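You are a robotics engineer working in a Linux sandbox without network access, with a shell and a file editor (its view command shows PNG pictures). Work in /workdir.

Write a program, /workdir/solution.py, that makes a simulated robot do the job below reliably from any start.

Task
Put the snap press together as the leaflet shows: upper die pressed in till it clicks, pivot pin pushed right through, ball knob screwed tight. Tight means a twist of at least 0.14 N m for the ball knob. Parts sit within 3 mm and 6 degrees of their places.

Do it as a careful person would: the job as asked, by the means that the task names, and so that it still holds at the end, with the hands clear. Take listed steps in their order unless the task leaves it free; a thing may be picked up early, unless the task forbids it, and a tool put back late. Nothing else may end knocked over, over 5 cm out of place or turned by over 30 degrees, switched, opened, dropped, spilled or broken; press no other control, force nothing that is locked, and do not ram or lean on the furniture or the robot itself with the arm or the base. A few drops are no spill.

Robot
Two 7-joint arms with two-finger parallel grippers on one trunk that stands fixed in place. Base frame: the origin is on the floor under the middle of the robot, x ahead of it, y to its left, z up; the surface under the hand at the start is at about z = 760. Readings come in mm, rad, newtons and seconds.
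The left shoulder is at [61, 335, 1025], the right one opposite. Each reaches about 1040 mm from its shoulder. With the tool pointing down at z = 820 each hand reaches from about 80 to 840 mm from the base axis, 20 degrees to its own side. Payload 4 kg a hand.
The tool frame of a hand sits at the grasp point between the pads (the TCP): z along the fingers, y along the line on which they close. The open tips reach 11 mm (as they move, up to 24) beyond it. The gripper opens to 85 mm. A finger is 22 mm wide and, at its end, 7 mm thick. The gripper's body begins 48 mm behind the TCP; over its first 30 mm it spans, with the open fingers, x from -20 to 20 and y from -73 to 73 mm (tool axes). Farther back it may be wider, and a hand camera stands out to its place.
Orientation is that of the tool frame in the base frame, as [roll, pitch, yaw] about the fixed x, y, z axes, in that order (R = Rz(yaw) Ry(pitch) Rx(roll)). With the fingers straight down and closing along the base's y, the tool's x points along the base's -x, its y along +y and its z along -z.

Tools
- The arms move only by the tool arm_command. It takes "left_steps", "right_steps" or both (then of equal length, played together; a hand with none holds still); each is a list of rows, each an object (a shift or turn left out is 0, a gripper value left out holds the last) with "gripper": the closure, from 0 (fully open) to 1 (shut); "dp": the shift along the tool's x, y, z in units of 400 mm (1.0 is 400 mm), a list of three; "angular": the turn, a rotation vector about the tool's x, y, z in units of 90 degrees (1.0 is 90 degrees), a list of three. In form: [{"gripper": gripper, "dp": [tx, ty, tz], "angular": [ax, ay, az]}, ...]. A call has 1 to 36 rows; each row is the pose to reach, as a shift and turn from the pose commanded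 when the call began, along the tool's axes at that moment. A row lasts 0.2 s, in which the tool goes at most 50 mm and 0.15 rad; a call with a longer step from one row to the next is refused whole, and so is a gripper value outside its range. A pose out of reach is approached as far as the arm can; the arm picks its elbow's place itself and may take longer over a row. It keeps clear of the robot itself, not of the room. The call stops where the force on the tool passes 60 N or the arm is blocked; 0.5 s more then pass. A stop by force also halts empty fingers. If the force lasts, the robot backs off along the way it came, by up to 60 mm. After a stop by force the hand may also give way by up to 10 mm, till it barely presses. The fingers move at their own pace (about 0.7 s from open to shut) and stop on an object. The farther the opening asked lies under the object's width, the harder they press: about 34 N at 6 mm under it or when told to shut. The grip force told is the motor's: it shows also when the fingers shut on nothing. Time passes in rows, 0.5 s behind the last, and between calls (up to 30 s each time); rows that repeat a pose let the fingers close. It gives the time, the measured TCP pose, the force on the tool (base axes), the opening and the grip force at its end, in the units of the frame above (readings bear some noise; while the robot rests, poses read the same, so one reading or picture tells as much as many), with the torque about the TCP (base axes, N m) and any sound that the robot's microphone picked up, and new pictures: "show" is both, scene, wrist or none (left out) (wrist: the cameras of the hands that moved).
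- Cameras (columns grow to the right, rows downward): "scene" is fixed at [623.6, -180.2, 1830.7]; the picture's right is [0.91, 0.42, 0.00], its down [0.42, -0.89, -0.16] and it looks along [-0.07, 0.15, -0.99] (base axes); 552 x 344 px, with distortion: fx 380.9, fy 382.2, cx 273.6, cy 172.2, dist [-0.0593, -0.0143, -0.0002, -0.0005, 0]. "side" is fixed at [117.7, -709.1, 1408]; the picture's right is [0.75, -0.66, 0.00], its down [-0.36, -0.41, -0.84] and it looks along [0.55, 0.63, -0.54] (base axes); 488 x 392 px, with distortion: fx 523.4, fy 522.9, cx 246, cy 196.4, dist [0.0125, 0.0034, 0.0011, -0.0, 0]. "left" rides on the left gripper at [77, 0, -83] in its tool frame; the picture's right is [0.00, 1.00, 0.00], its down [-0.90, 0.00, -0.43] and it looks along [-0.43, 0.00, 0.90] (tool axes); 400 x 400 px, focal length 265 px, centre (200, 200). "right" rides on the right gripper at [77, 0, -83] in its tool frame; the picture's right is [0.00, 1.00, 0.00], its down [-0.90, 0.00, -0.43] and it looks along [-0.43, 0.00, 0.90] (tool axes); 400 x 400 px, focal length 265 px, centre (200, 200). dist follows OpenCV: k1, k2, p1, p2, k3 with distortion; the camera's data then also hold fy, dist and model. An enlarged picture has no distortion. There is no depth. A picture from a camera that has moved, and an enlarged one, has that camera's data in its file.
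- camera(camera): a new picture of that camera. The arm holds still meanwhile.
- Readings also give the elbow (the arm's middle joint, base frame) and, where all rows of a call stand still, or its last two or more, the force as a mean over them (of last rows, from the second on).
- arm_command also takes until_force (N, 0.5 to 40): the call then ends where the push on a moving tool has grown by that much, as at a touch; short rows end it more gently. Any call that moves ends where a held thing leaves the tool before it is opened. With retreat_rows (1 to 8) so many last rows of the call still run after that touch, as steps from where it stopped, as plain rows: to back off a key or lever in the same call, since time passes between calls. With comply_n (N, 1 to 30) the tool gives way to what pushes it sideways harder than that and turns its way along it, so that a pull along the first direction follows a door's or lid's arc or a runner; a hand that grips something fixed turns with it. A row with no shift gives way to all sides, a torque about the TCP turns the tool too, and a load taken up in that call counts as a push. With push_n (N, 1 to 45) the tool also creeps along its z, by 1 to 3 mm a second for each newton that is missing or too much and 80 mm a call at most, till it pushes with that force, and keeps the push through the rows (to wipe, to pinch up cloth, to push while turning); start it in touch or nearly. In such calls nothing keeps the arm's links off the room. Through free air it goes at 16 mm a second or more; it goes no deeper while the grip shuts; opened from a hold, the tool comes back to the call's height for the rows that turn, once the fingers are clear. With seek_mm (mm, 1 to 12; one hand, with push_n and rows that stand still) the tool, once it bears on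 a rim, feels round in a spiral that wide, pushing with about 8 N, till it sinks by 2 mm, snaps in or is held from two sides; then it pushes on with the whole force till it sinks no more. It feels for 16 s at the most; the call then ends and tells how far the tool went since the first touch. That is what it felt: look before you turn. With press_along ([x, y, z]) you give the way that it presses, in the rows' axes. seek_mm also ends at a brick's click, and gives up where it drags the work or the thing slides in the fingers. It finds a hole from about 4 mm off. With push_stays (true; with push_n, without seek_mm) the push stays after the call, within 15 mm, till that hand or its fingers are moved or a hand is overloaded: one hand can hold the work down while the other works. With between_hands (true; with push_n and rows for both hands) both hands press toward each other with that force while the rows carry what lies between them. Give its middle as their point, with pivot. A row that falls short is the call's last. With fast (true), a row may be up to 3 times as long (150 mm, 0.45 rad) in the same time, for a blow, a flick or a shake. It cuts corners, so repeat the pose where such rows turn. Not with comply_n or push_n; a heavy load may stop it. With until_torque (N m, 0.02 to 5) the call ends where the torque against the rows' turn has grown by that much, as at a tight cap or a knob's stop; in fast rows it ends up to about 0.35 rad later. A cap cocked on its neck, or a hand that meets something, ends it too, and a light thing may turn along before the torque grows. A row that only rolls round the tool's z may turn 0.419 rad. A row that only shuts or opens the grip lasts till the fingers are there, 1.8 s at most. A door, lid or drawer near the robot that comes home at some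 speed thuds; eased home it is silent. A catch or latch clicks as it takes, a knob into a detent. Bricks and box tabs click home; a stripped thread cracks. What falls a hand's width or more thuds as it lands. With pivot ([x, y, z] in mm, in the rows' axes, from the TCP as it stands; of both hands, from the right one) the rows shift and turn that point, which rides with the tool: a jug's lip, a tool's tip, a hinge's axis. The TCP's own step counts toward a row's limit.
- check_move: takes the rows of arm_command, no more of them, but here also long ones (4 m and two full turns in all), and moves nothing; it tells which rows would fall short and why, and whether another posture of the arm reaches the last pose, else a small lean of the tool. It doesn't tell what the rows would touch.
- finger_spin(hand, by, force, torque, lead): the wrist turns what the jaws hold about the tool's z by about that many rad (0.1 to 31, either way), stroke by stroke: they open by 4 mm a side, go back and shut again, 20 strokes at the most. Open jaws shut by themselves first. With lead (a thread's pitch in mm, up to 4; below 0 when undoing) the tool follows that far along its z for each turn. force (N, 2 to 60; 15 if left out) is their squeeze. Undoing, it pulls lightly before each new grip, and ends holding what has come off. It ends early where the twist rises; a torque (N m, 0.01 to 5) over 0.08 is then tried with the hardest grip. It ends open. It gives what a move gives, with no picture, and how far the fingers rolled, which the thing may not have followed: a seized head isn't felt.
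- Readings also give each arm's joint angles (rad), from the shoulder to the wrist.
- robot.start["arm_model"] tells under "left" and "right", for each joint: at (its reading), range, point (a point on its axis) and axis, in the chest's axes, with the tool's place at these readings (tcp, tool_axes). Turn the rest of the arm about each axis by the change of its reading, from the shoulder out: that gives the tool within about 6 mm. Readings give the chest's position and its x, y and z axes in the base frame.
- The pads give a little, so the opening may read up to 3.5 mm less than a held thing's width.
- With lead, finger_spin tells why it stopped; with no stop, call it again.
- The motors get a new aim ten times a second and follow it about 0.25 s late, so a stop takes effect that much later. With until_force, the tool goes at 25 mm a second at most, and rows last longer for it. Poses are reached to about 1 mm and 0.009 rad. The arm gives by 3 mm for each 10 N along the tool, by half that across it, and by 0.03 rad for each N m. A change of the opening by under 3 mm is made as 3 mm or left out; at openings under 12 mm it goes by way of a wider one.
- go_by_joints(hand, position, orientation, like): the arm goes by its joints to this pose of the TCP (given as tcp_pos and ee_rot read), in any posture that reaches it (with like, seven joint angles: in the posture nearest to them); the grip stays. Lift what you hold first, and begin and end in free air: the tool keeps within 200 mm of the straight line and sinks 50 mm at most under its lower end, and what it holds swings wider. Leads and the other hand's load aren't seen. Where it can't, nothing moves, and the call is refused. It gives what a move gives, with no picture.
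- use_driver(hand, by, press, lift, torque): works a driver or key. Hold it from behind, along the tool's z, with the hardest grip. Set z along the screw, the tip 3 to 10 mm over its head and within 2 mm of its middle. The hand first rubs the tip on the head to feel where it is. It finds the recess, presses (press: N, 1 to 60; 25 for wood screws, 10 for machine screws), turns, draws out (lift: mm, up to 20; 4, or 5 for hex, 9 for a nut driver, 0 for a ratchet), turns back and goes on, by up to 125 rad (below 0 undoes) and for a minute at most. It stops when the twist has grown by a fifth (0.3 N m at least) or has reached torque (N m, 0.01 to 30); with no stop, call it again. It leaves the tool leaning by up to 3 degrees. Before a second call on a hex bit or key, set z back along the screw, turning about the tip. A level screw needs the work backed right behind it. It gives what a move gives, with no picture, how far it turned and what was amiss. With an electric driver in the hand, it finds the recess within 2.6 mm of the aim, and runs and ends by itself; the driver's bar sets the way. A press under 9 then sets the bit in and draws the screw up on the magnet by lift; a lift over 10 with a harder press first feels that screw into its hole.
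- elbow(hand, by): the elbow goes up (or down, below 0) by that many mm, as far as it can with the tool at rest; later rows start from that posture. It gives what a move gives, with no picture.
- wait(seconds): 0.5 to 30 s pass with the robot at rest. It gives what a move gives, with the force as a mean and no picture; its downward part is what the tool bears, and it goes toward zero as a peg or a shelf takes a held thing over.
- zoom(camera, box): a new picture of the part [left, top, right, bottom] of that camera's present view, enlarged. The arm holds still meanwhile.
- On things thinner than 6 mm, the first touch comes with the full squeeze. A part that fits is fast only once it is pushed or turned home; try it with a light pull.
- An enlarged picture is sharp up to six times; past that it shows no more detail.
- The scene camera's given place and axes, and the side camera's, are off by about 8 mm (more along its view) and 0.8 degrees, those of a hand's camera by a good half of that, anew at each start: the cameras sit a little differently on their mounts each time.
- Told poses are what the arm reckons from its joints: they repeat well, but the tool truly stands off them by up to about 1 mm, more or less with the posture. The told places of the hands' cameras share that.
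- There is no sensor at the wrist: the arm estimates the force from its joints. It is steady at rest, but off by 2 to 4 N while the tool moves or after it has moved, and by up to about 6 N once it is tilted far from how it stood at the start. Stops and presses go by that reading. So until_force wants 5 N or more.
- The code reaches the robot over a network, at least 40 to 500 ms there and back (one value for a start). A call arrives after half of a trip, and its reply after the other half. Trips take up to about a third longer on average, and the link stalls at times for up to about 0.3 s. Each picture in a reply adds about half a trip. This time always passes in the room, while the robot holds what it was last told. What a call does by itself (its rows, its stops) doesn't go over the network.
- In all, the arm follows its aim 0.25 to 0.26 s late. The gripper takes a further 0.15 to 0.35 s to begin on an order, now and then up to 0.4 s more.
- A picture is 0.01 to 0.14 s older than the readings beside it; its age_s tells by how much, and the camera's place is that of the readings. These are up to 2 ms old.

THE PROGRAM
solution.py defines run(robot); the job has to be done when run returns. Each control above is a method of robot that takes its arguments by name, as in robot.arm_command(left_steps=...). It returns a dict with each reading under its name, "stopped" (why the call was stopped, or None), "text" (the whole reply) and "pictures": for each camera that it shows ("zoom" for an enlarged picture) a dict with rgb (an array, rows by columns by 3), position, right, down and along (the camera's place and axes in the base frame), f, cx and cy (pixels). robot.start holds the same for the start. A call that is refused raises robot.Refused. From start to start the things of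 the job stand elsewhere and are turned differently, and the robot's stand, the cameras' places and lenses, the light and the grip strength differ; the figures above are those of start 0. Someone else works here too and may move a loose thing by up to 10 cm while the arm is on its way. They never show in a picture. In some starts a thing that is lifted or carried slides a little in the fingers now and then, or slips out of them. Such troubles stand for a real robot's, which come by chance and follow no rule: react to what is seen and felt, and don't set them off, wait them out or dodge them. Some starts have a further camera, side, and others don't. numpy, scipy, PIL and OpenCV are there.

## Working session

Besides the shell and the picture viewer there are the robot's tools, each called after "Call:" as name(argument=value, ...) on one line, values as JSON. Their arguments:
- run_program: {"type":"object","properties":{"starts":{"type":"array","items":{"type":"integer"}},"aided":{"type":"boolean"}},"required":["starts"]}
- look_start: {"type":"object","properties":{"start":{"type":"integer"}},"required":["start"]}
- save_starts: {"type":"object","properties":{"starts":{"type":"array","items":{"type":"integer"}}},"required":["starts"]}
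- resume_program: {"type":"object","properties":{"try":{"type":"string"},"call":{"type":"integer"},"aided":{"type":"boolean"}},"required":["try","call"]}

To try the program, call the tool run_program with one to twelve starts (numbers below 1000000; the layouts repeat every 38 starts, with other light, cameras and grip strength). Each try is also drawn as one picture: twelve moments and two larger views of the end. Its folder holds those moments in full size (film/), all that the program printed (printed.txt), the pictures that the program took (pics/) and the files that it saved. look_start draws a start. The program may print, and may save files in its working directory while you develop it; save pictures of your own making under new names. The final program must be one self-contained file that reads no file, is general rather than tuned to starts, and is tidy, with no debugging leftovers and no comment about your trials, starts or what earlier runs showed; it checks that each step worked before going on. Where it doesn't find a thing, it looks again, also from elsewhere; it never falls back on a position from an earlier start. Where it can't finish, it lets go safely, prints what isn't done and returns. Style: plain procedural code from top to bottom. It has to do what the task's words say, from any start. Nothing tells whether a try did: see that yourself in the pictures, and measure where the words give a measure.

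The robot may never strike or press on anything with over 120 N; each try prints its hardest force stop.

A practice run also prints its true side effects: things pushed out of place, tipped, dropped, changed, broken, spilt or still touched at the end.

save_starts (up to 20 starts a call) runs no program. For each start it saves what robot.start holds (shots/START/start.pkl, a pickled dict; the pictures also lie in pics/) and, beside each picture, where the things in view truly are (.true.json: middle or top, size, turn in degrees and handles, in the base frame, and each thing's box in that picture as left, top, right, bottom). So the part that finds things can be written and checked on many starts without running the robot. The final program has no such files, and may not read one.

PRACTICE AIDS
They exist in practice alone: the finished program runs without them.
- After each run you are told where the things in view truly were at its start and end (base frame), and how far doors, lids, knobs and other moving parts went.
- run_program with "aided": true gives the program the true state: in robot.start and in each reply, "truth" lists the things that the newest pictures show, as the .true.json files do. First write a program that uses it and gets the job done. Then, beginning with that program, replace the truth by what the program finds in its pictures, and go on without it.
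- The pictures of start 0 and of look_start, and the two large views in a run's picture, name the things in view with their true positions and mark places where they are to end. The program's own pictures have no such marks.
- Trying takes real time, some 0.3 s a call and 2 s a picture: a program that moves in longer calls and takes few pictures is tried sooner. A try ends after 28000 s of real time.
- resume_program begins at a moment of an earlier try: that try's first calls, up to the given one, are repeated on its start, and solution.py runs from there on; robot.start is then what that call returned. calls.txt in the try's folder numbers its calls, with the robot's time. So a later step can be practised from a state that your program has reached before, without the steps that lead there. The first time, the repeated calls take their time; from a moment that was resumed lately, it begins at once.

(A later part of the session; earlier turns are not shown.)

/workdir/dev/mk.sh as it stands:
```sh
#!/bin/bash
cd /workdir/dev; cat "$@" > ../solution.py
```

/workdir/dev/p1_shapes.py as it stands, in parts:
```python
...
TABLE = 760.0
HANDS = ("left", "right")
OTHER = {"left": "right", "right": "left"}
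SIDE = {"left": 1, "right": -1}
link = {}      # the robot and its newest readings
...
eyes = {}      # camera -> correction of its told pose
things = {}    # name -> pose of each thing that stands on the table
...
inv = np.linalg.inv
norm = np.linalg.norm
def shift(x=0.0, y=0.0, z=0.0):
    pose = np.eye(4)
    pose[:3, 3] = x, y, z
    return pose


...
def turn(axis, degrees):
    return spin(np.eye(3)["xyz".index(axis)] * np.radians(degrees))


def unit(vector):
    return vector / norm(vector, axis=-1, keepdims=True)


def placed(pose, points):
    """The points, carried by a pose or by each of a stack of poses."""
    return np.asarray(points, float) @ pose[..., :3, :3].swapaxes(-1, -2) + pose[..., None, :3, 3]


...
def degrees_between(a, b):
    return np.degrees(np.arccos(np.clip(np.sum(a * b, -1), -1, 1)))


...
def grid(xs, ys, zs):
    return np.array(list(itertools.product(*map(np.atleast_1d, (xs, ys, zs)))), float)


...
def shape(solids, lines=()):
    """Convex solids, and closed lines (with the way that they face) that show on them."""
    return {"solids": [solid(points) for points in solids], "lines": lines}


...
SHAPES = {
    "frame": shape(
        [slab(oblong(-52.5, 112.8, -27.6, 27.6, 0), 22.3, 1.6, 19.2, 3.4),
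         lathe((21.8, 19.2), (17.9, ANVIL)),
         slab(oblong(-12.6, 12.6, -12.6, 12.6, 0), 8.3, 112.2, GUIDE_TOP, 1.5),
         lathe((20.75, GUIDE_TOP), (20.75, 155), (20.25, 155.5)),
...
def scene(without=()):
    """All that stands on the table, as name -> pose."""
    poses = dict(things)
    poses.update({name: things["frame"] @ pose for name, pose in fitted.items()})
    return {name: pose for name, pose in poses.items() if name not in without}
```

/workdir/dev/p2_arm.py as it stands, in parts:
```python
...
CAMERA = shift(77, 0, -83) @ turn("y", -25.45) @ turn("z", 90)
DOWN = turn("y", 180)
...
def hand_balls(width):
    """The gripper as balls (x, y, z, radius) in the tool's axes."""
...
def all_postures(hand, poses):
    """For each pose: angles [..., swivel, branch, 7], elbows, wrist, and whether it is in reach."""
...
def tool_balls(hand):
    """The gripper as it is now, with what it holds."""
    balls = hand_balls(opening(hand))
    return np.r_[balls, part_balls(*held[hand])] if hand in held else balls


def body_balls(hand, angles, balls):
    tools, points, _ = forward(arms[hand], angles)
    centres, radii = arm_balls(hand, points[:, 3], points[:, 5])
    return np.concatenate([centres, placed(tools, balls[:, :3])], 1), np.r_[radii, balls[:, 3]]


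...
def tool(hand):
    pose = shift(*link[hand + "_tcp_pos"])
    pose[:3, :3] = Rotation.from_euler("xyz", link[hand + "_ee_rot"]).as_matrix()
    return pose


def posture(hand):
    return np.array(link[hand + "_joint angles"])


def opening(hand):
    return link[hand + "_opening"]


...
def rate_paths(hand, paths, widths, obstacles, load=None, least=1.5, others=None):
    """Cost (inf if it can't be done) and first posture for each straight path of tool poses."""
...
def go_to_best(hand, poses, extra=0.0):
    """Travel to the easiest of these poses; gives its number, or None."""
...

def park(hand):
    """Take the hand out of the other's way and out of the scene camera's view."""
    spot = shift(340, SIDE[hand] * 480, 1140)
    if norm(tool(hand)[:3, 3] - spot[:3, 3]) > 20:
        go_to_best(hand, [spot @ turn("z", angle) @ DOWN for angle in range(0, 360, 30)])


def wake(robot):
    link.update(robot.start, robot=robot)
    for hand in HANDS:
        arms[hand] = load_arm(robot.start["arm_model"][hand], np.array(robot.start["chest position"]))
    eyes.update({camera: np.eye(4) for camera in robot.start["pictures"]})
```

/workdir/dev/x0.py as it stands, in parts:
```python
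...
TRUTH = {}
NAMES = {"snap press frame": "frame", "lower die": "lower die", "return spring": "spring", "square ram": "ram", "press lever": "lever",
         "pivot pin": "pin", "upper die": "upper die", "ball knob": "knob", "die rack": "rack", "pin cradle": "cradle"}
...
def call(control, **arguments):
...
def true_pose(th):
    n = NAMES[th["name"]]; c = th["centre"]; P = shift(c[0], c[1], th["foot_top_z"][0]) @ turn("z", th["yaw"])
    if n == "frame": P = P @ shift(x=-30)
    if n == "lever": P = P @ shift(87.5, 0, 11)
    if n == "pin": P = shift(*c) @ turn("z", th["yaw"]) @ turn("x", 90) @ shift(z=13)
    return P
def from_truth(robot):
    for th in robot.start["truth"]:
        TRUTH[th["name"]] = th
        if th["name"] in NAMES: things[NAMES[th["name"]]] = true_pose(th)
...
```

View /workdir/pics/m.png

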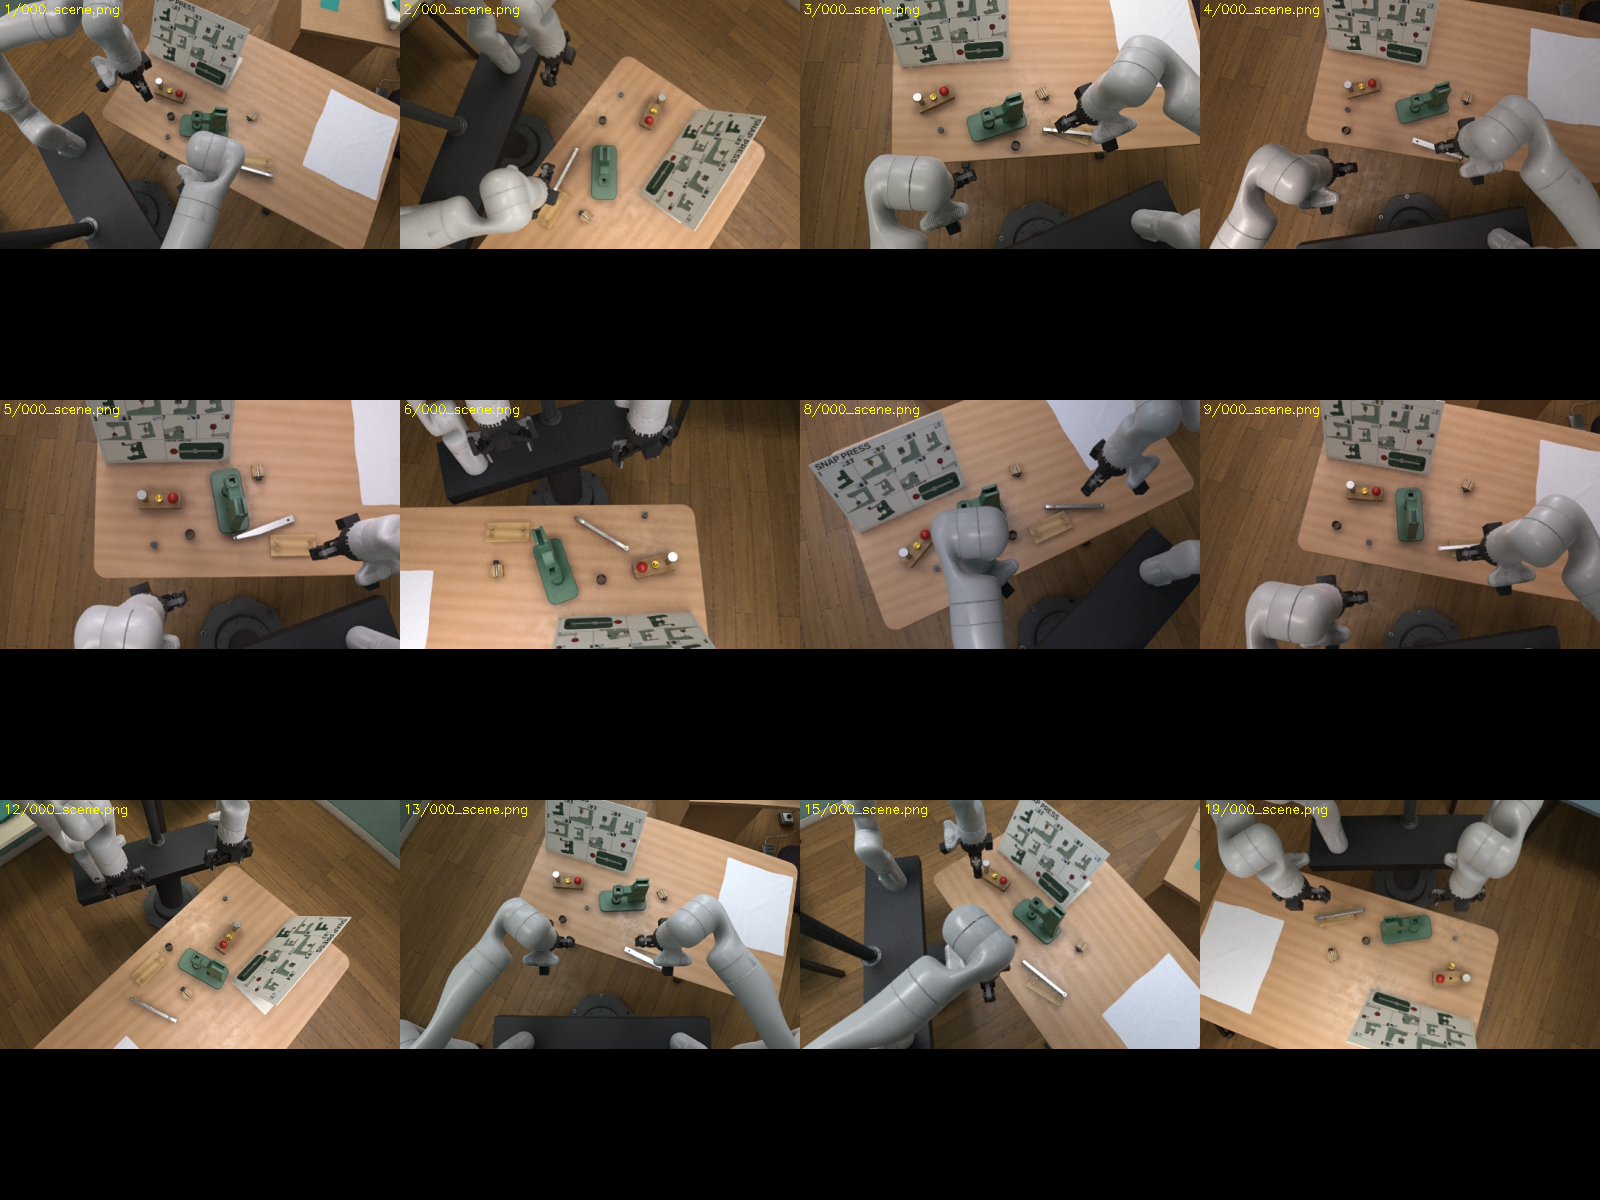

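```bash
cd /workdir
cat > dev/p3a_take.py <<'E'


# ---------------------------------------------------------------- taking pictures

WORK_AREA = grid(np.arange(300, 851, 50), np.arange(-400, 401, 50), TABLE)


def told_pose(picture):
    pose = shift(*picture["position"])
    pose[:3, :3] = Rotation.from_matrix(np.array([picture[key] for key in ("right", "down", "along")]).T).as_matrix()
    return pose


def whole_robot():
    centres, radii = zip(*(body_balls(hand, posture(hand), hand_balls(opening(hand))) for hand in HANDS))
    return np.c_[np.concatenate(centres, 1)[0], np.concatenate(radii)]


def enlarged(camera, box):
    picture = call("zoom", camera=camera, box=[float(edge) for edge in box])["pictures"]["zoom"]
    return {"camera": camera, "told": told_pose(picture), "f": picture["f"], "rgb": picture["rgb"],
            "centre": np.array([picture["cx"], picture["cy"]]), "robot": whole_robot()}


def eye_of(view):
    return view["told"] @ eyes[view["camera"]]


def pixels(view, points):
    local = placed(inv(eye_of(view)), points)
    return view["centre"] - 0.5 + view["f"] * local[..., :2] / np.maximum(local[..., 2:], 1)


def shoot(hand, points, margin):
    """A picture by the hand's camera that just takes in these points."""
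    local = placed(inv(tool(hand) @ CAMERA @ eyes[hand]), points)
    spots = 200 + 265 * local[:, :2] / np.maximum(local[:, 2:], 1)
    half = np.clip(np.ptp(spots, axis=0).max() / 2 + 265 * margin / max(local[:, 2].mean(), 1), 34, 200)
    middle = np.clip((spots.min(0) + spots.max(0)) / 2, half, 400 - half)
    return enlarged(hand, np.r_[middle - half, middle + half])


def ball_shade(eye, points, balls):
    """For each point, how far the line to it from the eye stays off the balls."""
    rays, centres = points - eye, balls[:, :3] - eye
    lengths = norm(rays, axis=-1, keepdims=True)
    along = rays / lengths @ centres.T
    nearest = np.clip(along, 0, lengths)
    return (np.sqrt(np.maximum((centres ** 2).sum(1) - 2 * nearest * along + nearest ** 2, 0)) - balls[:, 3]).min(-1)


def solid_shade(eye, points, piece, skip):
    """Whether a solid hides each point from the eye, not counting the last skip mm."""
    rays = unit(eye - points)
    room, closing = piece["reach"] - 0.15 - points @ piece["normals"].T, rays @ piece["normals"].T
    crossing = room / np.where(abs(closing) < 1e-9, 1e-9, closing)
    enter = np.where(closing <= -1e-9, crossing, skip).max(1)
    leave = np.where(closing > -1e-9, crossing, norm(eye - points, axis=1, keepdims=True)).min(1)
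    return leave > enter


def hidden(eye, points, poses, skip):
    shaded = np.zeros(len(points), bool)
    for name, pose in poses.items():
        local, source = placed(inv(pose), points), placed(inv(pose), [eye])[0]
        for piece in SHAPES[name]["solids"]:
            ball = np.r_[(piece["low"] + piece["high"]) / 2, norm(piece["high"] - piece["low"]) / 2]
            near = np.flatnonzero(~shaded & (ball_shade(source, local, ball[None]) < 0))
            if len(near):
                shaded[near] = solid_shade(source, local[near], piece, skip)
    return shaded


def park(hand):
    """Take the hand out of the other's way and out of the scene camera's view."""
    eye = told_pose(link["pictures"]["scene"])[:3, 3]
    spots = [shift(x, SIDE[hand] * y, z) @ turn("z", angle) @ DOWN
             for x, y, z in ((340, 480, 1100), (220, 600, 1050), (330, 650, 1020)) for angle in range(0, 360, 60)]
    angles = rate_paths(hand, np.array(spots)[:, None], [opening(hand)], scene())[1]
    centres, radii = body_balls(hand, angles, tool_balls(hand))
    shade = [np.mean(ball_shade(eye, WORK_AREA, np.c_[balls, radii]) < 10) for balls in centres]
    if min(norm(spot[:3, 3] - tool(hand)[:3, 3]) for spot in spots) > 20:
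        go_to_best(hand, spots, 30 * np.array(shade))


def overview(zoom=3):
    """The scene camera's picture of the work area, put together from enlarged ones."""
    whole = call("camera", camera="scene")["pictures"]["scene"]
    height, width = whole["rgb"].shape[:2]
    size = (width * zoom, height * zoom)
    view = {"camera": "scene", "told": told_pose(whole), "f": whole["f"] * zoom, "robot": whole_robot(),
            "centre": np.array([whole["cx"], whole["cy"]]) * zoom}

    def lens(f, centre):
        return np.array([[f, 0, centre[0] - 0.5], [0, f, centre[1] - 0.5], [0, 0, 1]])

    wide = lens(whole["f"], (whole["cx"], whole["cy"]))
    wide[1, 1] = whole.get("fy", whole["f"])
    maps = cv2.initUndistortRectifyMap(wide, np.array(whole.get("dist", np.zeros(5))), None,
                                       lens(view["f"], view["centre"]), size, cv2.CV_32FC1)
    rgb = cv2.remap(whole["rgb"], *maps, cv2.INTER_CUBIC).astype(np.float32)
    tiles = np.floor(pixels(view, WORK_AREA) / (width, height)).astype(int)
    for column, row in itertools.product(range(zoom), repeat=2):
        if (tiles == (column, row)).all(1).sum() > 2:
            part = enlarged("scene", np.array([column * width, row * height, (column + 1) * width, (row + 1) * height]) / zoom)
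            warp = lens(view["f"], view["centre"]) @ (inv(view["told"]) @ part["told"])[:3, :3] @ inv(lens(part["f"], part["centre"]))
            sharp = cv2.warpPerspective(part["rgb"], warp, size, borderMode=cv2.BORDER_REPLICATE).astype(np.float32)
            inside = cv2.warpPerspective(np.ones((height, width), np.uint8), warp, size, flags=cv2.INTER_NEAREST) > 0
            rgb[inside] = sharp[inside] * np.median((rgb[inside] + 1) / (sharp[inside] + 1), axis=0)
    view["rgb"] = rgb.clip(0, 255).astype(np.uint8)
    return view


def go_and_look(hand, points, distances, slopes=(35, 50, 65, 80), unlike=(), prefer=None):
    """Bring the hand's camera where it sees these points, from another side than the views in unlike."""
    points = np.asarray(points, float)
    middle = points.mean(0)
    cameras = np.array([shift(*middle) @ turn("z", side) @ turn("y", 90 + slope) @ turn("z", roll - 90) @ shift(z=-distance)
                        for side in range(0, 360, 20) for slope in slopes for distance in distances
                        for roll in (0, 90, 180, 270)])
    poses = cameras @ inv(CAMERA)
    poses = poses[all_postures(hand, poses)[3]]
    other = OTHER[hand]
    centres, radii = body_balls(other, posture(other), hand_balls(opening(other)))
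    spots, index = np.unique((poses @ CAMERA)[:, :3, 3].round(1), axis=0, return_inverse=True)
    extra = np.zeros(len(spots))
    for k, eye in enumerate(spots):
        extra[k] = 6 * np.mean(hidden(eye, points, scene(), 25) | (ball_shade(eye, points, np.c_[centres[0], radii]) < 0))
        for view in unlike:
            apart = degrees_between(unit(middle - eye), unit(middle - eye_of(view)[:3, 3]))
            extra[k] += 4 * max(0, 1 - min(apart, 180 - apart) / 55)
        if prefer is not None:
            extra[k] += prefer(unit(middle - eye))
    return len(poses) > 0 and go_to_best(hand, poses, extra[index.ravel()]) is not None


def corners(name, pose):
    return placed(pose, np.vstack([grid(*zip(piece["low"], piece["high"])) for piece in SHAPES[name]["solids"]]))
E
python3 - <<'E'
s=open('/workdir/dev/p2_arm.py').read()
a=s.index("def park(hand)"); b=s.index("def wake(")
s=s[:a]+s[b:]
s=s.replace("    spot = shift","    spot = shift")
open('/workdir/dev/p2_arm.py','w').write(s)
E
cat > dev/c1.py <<'E'
def run(robot):
    wake(robot); from_truth(robot); V = {}
    T = []
    _c = globals()["call"]
    def timed(control, **a):
        q0 = {h: posture(h) for h in HANDS}; t0 = link.get("t", 0); r = _c(control, **a); link["t"] = r["time_s"]
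        if control == "go_by_joints": T.append((q0[a["hand"]], posture(a["hand"]), np.array(a["like"]), r["time_s"] - t0))
        return r
    globals()["call"] = timed
    for h in HANDS: park(h)
    V["scene"] = overview()
    def update():
        for th in TRUTH.values():
            if th["name"] in NAMES: things[NAMES[th["name"]]] = true_pose(th)
            if "leaflet" in th["name"]: things["leaflet"] = shift(*th["centre"][:2], TABLE) @ turn("z", th["yaw"])
    update()
    if "leaflet" not in things:
        y = TRUTH["die rack"]["yaw"]; things["leaflet"] = shift(*things["rack"][:2, 3], TABLE) @ turn("z", y) @ shift(35, 230, 0); print("leaflet guessed")
    V["truth0"] = dict(TRUTH)
    for h in HANDS:
        vs = []
        for k in range(3):
            t = time.time(); pts = corners("frame", things["frame"])
            ok = go_and_look(h, pts[::5], (300, 380), unlike=vs)
            if ok: vs.append(shoot(h, pts, 5))
            print(h, k, ok, tool(h)[:3, 3], "%.1f" % (time.time() - t))
        V["frame", h] = vs
        for name in ("lower die", "ram", "upper die", "spring", "knob", "lever", "pin"):
            if (things[name][1, 3] > 0) == (h == "left"):
                pts = corners(name, things[name]); t = time.time()
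                ok = go_and_look(h, pts, (230, 300), slopes=(50, 65, 80))
                if ok: V[name] = shoot(h, pts, 30); V[name]["truth"] = dict(TRUTH)
                print(h, name, ok, "%.1f" % (time.time() - t))
        park(h)
    V["timing"] = T; V["truth"] = dict(TRUTH)
    pickle.dump(V, open("views.pkl", "wb"))
E
dev/mk.sh p1_shapes.py p2_arm.py p3a_take.py x0.py c1.py
```

```text
(no output)
```

Call:
run_program(starts=[39,42], aided=true)

```text
start 39: the program crashed; ended at 13 s after 9 calls; force stops 0; side effects: none; picture: runs/022_start39/film.png
truly, at the start (base frame, mm): snap press frame middle [573.0, 75.0, 872.0], turned -40.0 degrees; lower die middle [541.0, 294.0, 786.0], turned -57.0 degrees; return spring middle [482.0, 198.0, 776.0], turned 164.0 degrees; square ram middle [516.0, 332.0, 812.0], turned -57.0 degrees; press lever middle [618.0, -180.0, 785.0], turned -51.0 degrees; pivot pin middle [775.0, -4.0, 778.0], turned -73.0 degrees; upper die middle [420.0, 130.0, 772.0], turned -81.0 degrees; ball knob middle [566.0, 256.0, 804.0], turned -57.0 degrees; die rack middle [541.0, 294.0, 779.0], turned -57.0 degrees; lever rest middle [659.0, -172.0, 768.0], turned -40.0 degrees
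truly, at the end (base frame, mm): snap press frame middle [573.0, 75.0, 872.0], turned -40.0 degrees; lower die middle [541.0, 294.0, 786.0], turned -57.0 degrees; return spring middle [482.0, 198.0, 776.0], turned 164.0 degrees; square ram middle [516.0, 332.0, 812.0], turned -57.0 degrees; press lever middle [618.0, -180.0, 785.0], turned -51.0 degrees; pivot pin middle [775.0, -4.0, 778.0], turned -73.0 degrees; upper die middle [420.0, 130.0, 772.0], turned -81.0 degrees; ball knob middle [566.0, 256.0, 804.0], turned -57.0 degrees
Traceback (most recent call last):
  File "solution.py", line 759, in run
    V["scene"] = overview()
                 ~~~~~~~~^^
  File "solution.py", line 620, in overview
    whole = call("camera", camera="scene")["pictures"]["scene"]
            ~~~~^^^^^^^^^^^^^^^^^^^^^^^^^^
  File "solution.py", line 754, in timed
    q0 = {h: posture(h) for h in HANDS}; t0 = link.get("t", 0); r = _c(control, **a); link["t"] = r["time_s"]
                                                                                                  ~^^^^^^^^^^
KeyError: 'time_s'

start 42: the program crashed; ended at 16 s after 9 calls; force stops 0; side effects: none; picture: runs/022_start42/film.png
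truly, at the start (base frame, mm): snap press frame middle [630.0, -120.0, 872.0], turned -84.0 degrees; lower die middle [745.0, 110.0, 786.0], turned -85.0 degrees; return spring middle [582.0, 198.0, 776.0], turned 115.0 degrees; square ram middle [741.0, 154.0, 812.0], turned -85.0 degrees; press lever middle [447.0, -150.0, 768.0], turned 62.0 degrees; pivot pin middle [630.0, -308.0, 778.0], turned -121.0 degrees; upper die middle [667.0, 183.0, 772.0], turned -86.0 degrees; ball knob middle [749.0, 65.0, 804.0], turned -85.0 degrees; lever rest middle [473.0, -272.0, 768.0], turned -108.0 degrees; pin cradle middle [637.0, -313.0, 769.0], turned -121.0 degrees
truly, at the end (base frame, mm): snap press frame middle [630.0, -120.0, 872.0], turned -84.0 degrees; lower die middle [745.0, 110.0, 786.0], turned -85.0 degrees; return spring middle [582.0, 198.0, 776.0], turned 115.0 degrees; square ram middle [741.0, 154.0, 812.0], turned -85.0 degrees; press lever middle [447.0, -150.0, 768.0], turned 62.0 degrees; pivot pin middle [630.0, -308.0, 778.0], turned -121.0 degrees; upper die middle [667.0, 183.0, 772.0], turned -86.0 degrees; ball knob middle [749.0, 65.0, 804.0], turned -85.0 degrees; interfacing sheet middle [662.0, -763.0, 760.0], its own corners [[808.0, -989.0, 760.0], [905.0, -662.0, 760.0], [522.0, -545.0, 760.0], [425.0, -872.0, 761.0]], 100% lying open
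Traceback (most recent call last):
  File "solution.py", line 759, in run
    V["scene"] = overview()
                 ~~~~~~~~^^
  File "solution.py", line 620, in overview
    whole = call("camera", camera="scene")["pictures"]["scene"]
            ~~~~^^^^^^^^^^^^^^^^^^^^^^^^^^
  File "solution.py", line 754, in timed
    q0 = {h: posture(h) for h in HANDS}; t0 = link.get("t", 0); r = _c(control, **a); link["t"] = r["time_s"]
                                                                                                  ~^^^^^^^^^^
KeyError: 'time_s'
```

```bash
cd /workdir && ls dev runs && wc -l dev/*.py && cat dev/mk.sh && cat dev/p1_shapes.py
```

```text
dev:
D.pkl
base0.py
c1.py
e1.py
e2.py
e3.py
e4.py
kin0.py
m1.py
m2.py
m3.py
meas.py
mk.sh
p1_shapes.py
p2_arm.py
p3a_take.py
rect.py
t1.py
x0.py
x1.py
x2.py
x3.py
x4.py
x5.py
x6.py
x7.py
x8.py
x9.py
xm.py

runs:
002_start0
004_start0
005_start0
006_start0
007_start0
008_start0
009_start0
010_start0
011_start0
012_start0
013_start0
014_start0
015_start0
016_start0
017_start0
018_start0
019_start0
020_start0
021_start0
022_start39
022_start42
   47 dev/base0.py
   36 dev/c1.py
   18 dev/e1.py
   18 dev/e2.py
   35 dev/e3.py
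   29 dev/e4.py
   25 dev/kin0.py
   17 dev/m1.py
   39 dev/m2.py
   11 dev/m3.py
  118 dev/meas.py
  182 dev/p1_shapes.py
  350 dev/p2_arm.py
  138 dev/p3a_take.py
   24 dev/rect.py
   15 dev/t1.py
   78 dev/x0.py
   57 dev/x1.py
   32 dev/x2.py
   43 dev/x3.py
   14 dev/x4.py
   34 dev/x5.py
   40 dev/x6.py
   13 dev/x7.py
   25 dev/x8.py
   15 dev/x9.py
   20 dev/xm.py
 1473 total
#!/bin/bash
cd /workdir/dev; cat "$@" > ../solution.py
"""Put the snap press together as its leaflet shows.

Poses are 4 x 4 matrices, lengths are in mm. Every thing is a few convex solids; the same
solids serve to find it in the pictures and to keep the arms clear of it.
"""
import itertools

import cv2
import numpy as np
from scipy.sparse.csgraph import dijkstra
from scipy.spatial import ConvexHull
from scipy.spatial.distance import cdist
from scipy.spatial.transform import Rotation

TABLE = 760.0
HANDS = ("left", "right")
OTHER = {"left": "right", "right": "left"}
SIDE = {"left": 1, "right": -1}

link = {}      # the robot and its newest readings
arms = {}      # hand -> its kinematic model
eyes = {}      # camera -> correction of its told pose
things = {}    # name -> pose of each thing that stands on the table
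fitted = {}    # name -> pose, in the frame's axes, of each part that is in the press
held = {}      # hand -> (name, pose in the tool's axes)
chance = np.random.default_rng(0)


# ---------------------------------------------------------------- poses

inv = np.linalg.inv
norm = np.linalg.norm


def shift(x=0.0, y=0.0, z=0.0):
    pose = np.eye(4)
    pose[:3, 3] = x, y, z
    return pose


def spin(vector):
    pose = np.eye(4)
    pose[:3, :3] = Rotation.from_rotvec(vector).as_matrix()
    return pose


def turn(axis, degrees):
    return spin(np.eye(3)["xyz".index(axis)] * np.radians(degrees))


def unit(vector):
    return vector / norm(vector, axis=-1, keepdims=True)


def placed(pose, points):
    """The points, carried by a pose or by each of a stack of poses."""
    return np.asarray(points, float) @ pose[..., :3, :3].swapaxes(-1, -2) + pose[..., None, :3, 3]


def rotation_of(pose):
    return Rotation.from_matrix(pose[..., :3, :3]).as_rotvec()


def heading(pose):
    return np.degrees(np.arctan2(pose[1, 0], pose[0, 0]))


def degrees_between(a, b):
    return np.degrees(np.arccos(np.clip(np.sum(a * b, -1), -1, 1)))


def raised(pose, height):
    return shift(z=height) @ pose


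# ---------------------------------------------------------------- shapes

DIAGONALS = unit(np.array([d for d in itertools.product((-1.0, 0, 1), repeat=3) if any(d)]))
UP = (0, 0, 1)


def circle(radius, z, count=36):
    angle = np.arange(count) * 2 * np.pi / count
    return np.c_[radius * np.cos(angle), radius * np.sin(angle), np.full(count, float(z))]


def lathe(*profile, count=36):
    return np.vstack([circle(radius, z, count) for radius, z in profile])


def grid(xs, ys, zs):
    return np.array(list(itertools.product(*map(np.atleast_1d, (xs, ys, zs)))), float)


def oblong(x0, x1, y0, y1, z):
    return np.array([(x0, y0, z), (x1, y0, z), (x1, y1, z), (x0, y1, z)], float)


def slab(core, radius, z0, z1, fillet):
    """A polygon grown by radius and drawn out along z, with rounded rims."""
    profile = [(radius - fillet * (1 - np.cos(a)), z) for a in np.radians([0, 30, 60, 90])
               for z in (z0 + fillet * (1 - np.sin(a)), z1 - fillet * (1 - np.sin(a)))]
    core = np.c_[np.array(core, float)[:, :2], np.zeros(len(core))]
    return (core[:, None] + lathe(*profile, count=24)).reshape(-1, 3)


def on_edge(points):
    """A shape drawn in x and y, stood up into x and z."""
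    return points[:, [0, 2, 1]]


def solid(points):
    hull = ConvexHull(points)
    points = points[hull.vertices]
    normals = unit(np.unique(np.r_[hull.equations[:, :3], DIAGONALS].round(2), axis=0))
    return {"points": points, "normals": normals, "reach": (points @ normals.T).max(0),
            "low": points.min(0), "high": points.max(0)}


def shape(solids, lines=()):
    """Convex solids, and closed lines (with the way that they face) that show on them."""
    return {"solids": [solid(points) for points in solids], "lines": lines}


# The frame's origin is on the table under the ram; x points to the column, -y to the pin's head.
ANVIL, GUIDE_TOP, FORK_FLOOR, FORK_TOP, CHEEK = 39.5, 151.8, 197.0, 223.0, 16.0
PIVOT = np.array([85.3, 0, 208.2])
STUD = -185.0
CHEEK_CORE = oblong(68.7, 107.4, 200.6, 219.4, 0)
LEVER_SIDE = np.array([(19, 11, 0), (19, -11, 0), (-105, -11, 0), (-178, 0, 0), (-178, 11, 0)], float)
BALL = [(18 * np.cos(a), 19 + 18 * np.sin(a)) for a in np.radians(np.linspace(-30, 88, 11))]
LEAFLET_FACE = shift(0, -60, 0) @ turn("x", 63)

SHAPES = {
    "frame": shape(
        [slab(oblong(-52.5, 112.8, -27.6, 27.6, 0), 22.3, 1.6, 19.2, 3.4),
         lathe((21.8, 19.2), (17.9, ANVIL)),
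         slab(oblong(-12.6, 12.6, -12.6, 12.6, 0), 8.3, 112.2, GUIDE_TOP, 1.5),
         lathe((20.75, GUIDE_TOP), (20.75, 155), (20.25, 155.5)),
         on_edge(slab([(19, 115.4), (75, 106.8), (75, 155.9), (19, 148.8)], 3, -15.8, 15.8, 3)),
         on_edge(slab([(75.4, 20), (117.2, 20), (109.3, 194), (64.6, 194), (58.1, 160.7)], 3, -15.8, 15.8, 3)),
         on_edge(slab(CHEEK_CORE, 3.6, 7, CHEEK, 0.5)),
         on_edge(slab(CHEEK_CORE, 3.6, -CHEEK, -7, 0.5))],
        [(circle(4.7, ANVIL), UP), (circle(17.6, ANVIL), UP), (circle(17.9, 155.5), UP),
         (oblong(-8.4, 8.4, -8.4, 8.4, GUIDE_TOP), UP),
         (on_edge(circle(4.4, CHEEK)) + PIVOT, (0, 1, 0)), (on_edge(circle(4.4, -CHEEK)) + PIVOT, (0, -1, 0))]),
    "lower die": shape([lathe((11.5, 12), (12, 12.5), (12, 30.4), (11.4, 31)), lathe((4, 0), (4.5, 0.5), (4.5, 12))]),
    "spring": shape([lathe((14.2, 0), (15.5, 1.3), (15.5, 30.7), (14.2, 32))]),
    "ram": shape([lathe((15, 80), (16.5, 81.5), (16.5, 91.5), (15, 93)), grid((-8, 8), (-8, 8), (0, 80))],
                 [(circle(15.2, 93), UP)]),
    "upper die": shape([lathe((10.3, 0), (11, 0.7), (11, 15.3), (10.3, 16)), lathe((3.8, 16), (3.8, 23), (2.8, 25))]),
    "lever": shape(
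        [on_edge(np.r_[LEVER_SIDE + (0, 0, 6), LEVER_SIDE - (0, 0, 6)]),
         lathe((7.5, -1), (9, 0.5), (9, 10), (8, 11)) + (STUD, 0, 0),
         lathe((4, 11), (4, 22), (3.2, 23)) + (STUD, 0, 0)],
        [(oblong(-178, 18, -5.7, 5.7, 11), UP),
         (on_edge(circle(4.5, 6)), (0, 1, 0)), (on_edge(circle(4.5, -6)), (0, -1, 0))]),
    "pin": shape([lathe((8.3, 0), (9, 0.7), (9, 11.3), (8.3, 12)), lathe((2.3, -38), (3.8, -35.3), (3.8, 0))]),
    "knob": shape([lathe((10.5, 0), *BALL)]),
    "rack": shape([grid((-70, 70), (-28, 28), (0, 26))]),
    "cradle": shape([grid((-20, 20), (-20, 20), (0, 19))]),
    "leaflet": shape([np.r_[placed(LEAFLET_FACE, grid((-212, 212), (0, 300), (-5, 0))), grid((-212, 212), 120, 0)]]),
}

SEATS = {
    "lower die": shift(z=ANVIL - 12),
    "spring": shift(z=GUIDE_TOP),
    "ram": shift(z=FORK_FLOOR - 93),
    "upper die": shift(z=FORK_FLOOR - 93 - 16),
    "lever": shift(*PIVOT),
    "pin": shift(*PIVOT) @ shift(y=-CHEEK) @ turn("x", 90),
    "knob": shift(*PIVOT) @ shift(STUD, 0, 11),
}


def scene(without=()):
    """All that stands on the table, as name -> pose."""
    poses = dict(things)
    poses.update({name: things["frame"] @ pose for name, pose in fitted.items()})
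    return {name: pose for name, pose in poses.items() if name not in without}
```

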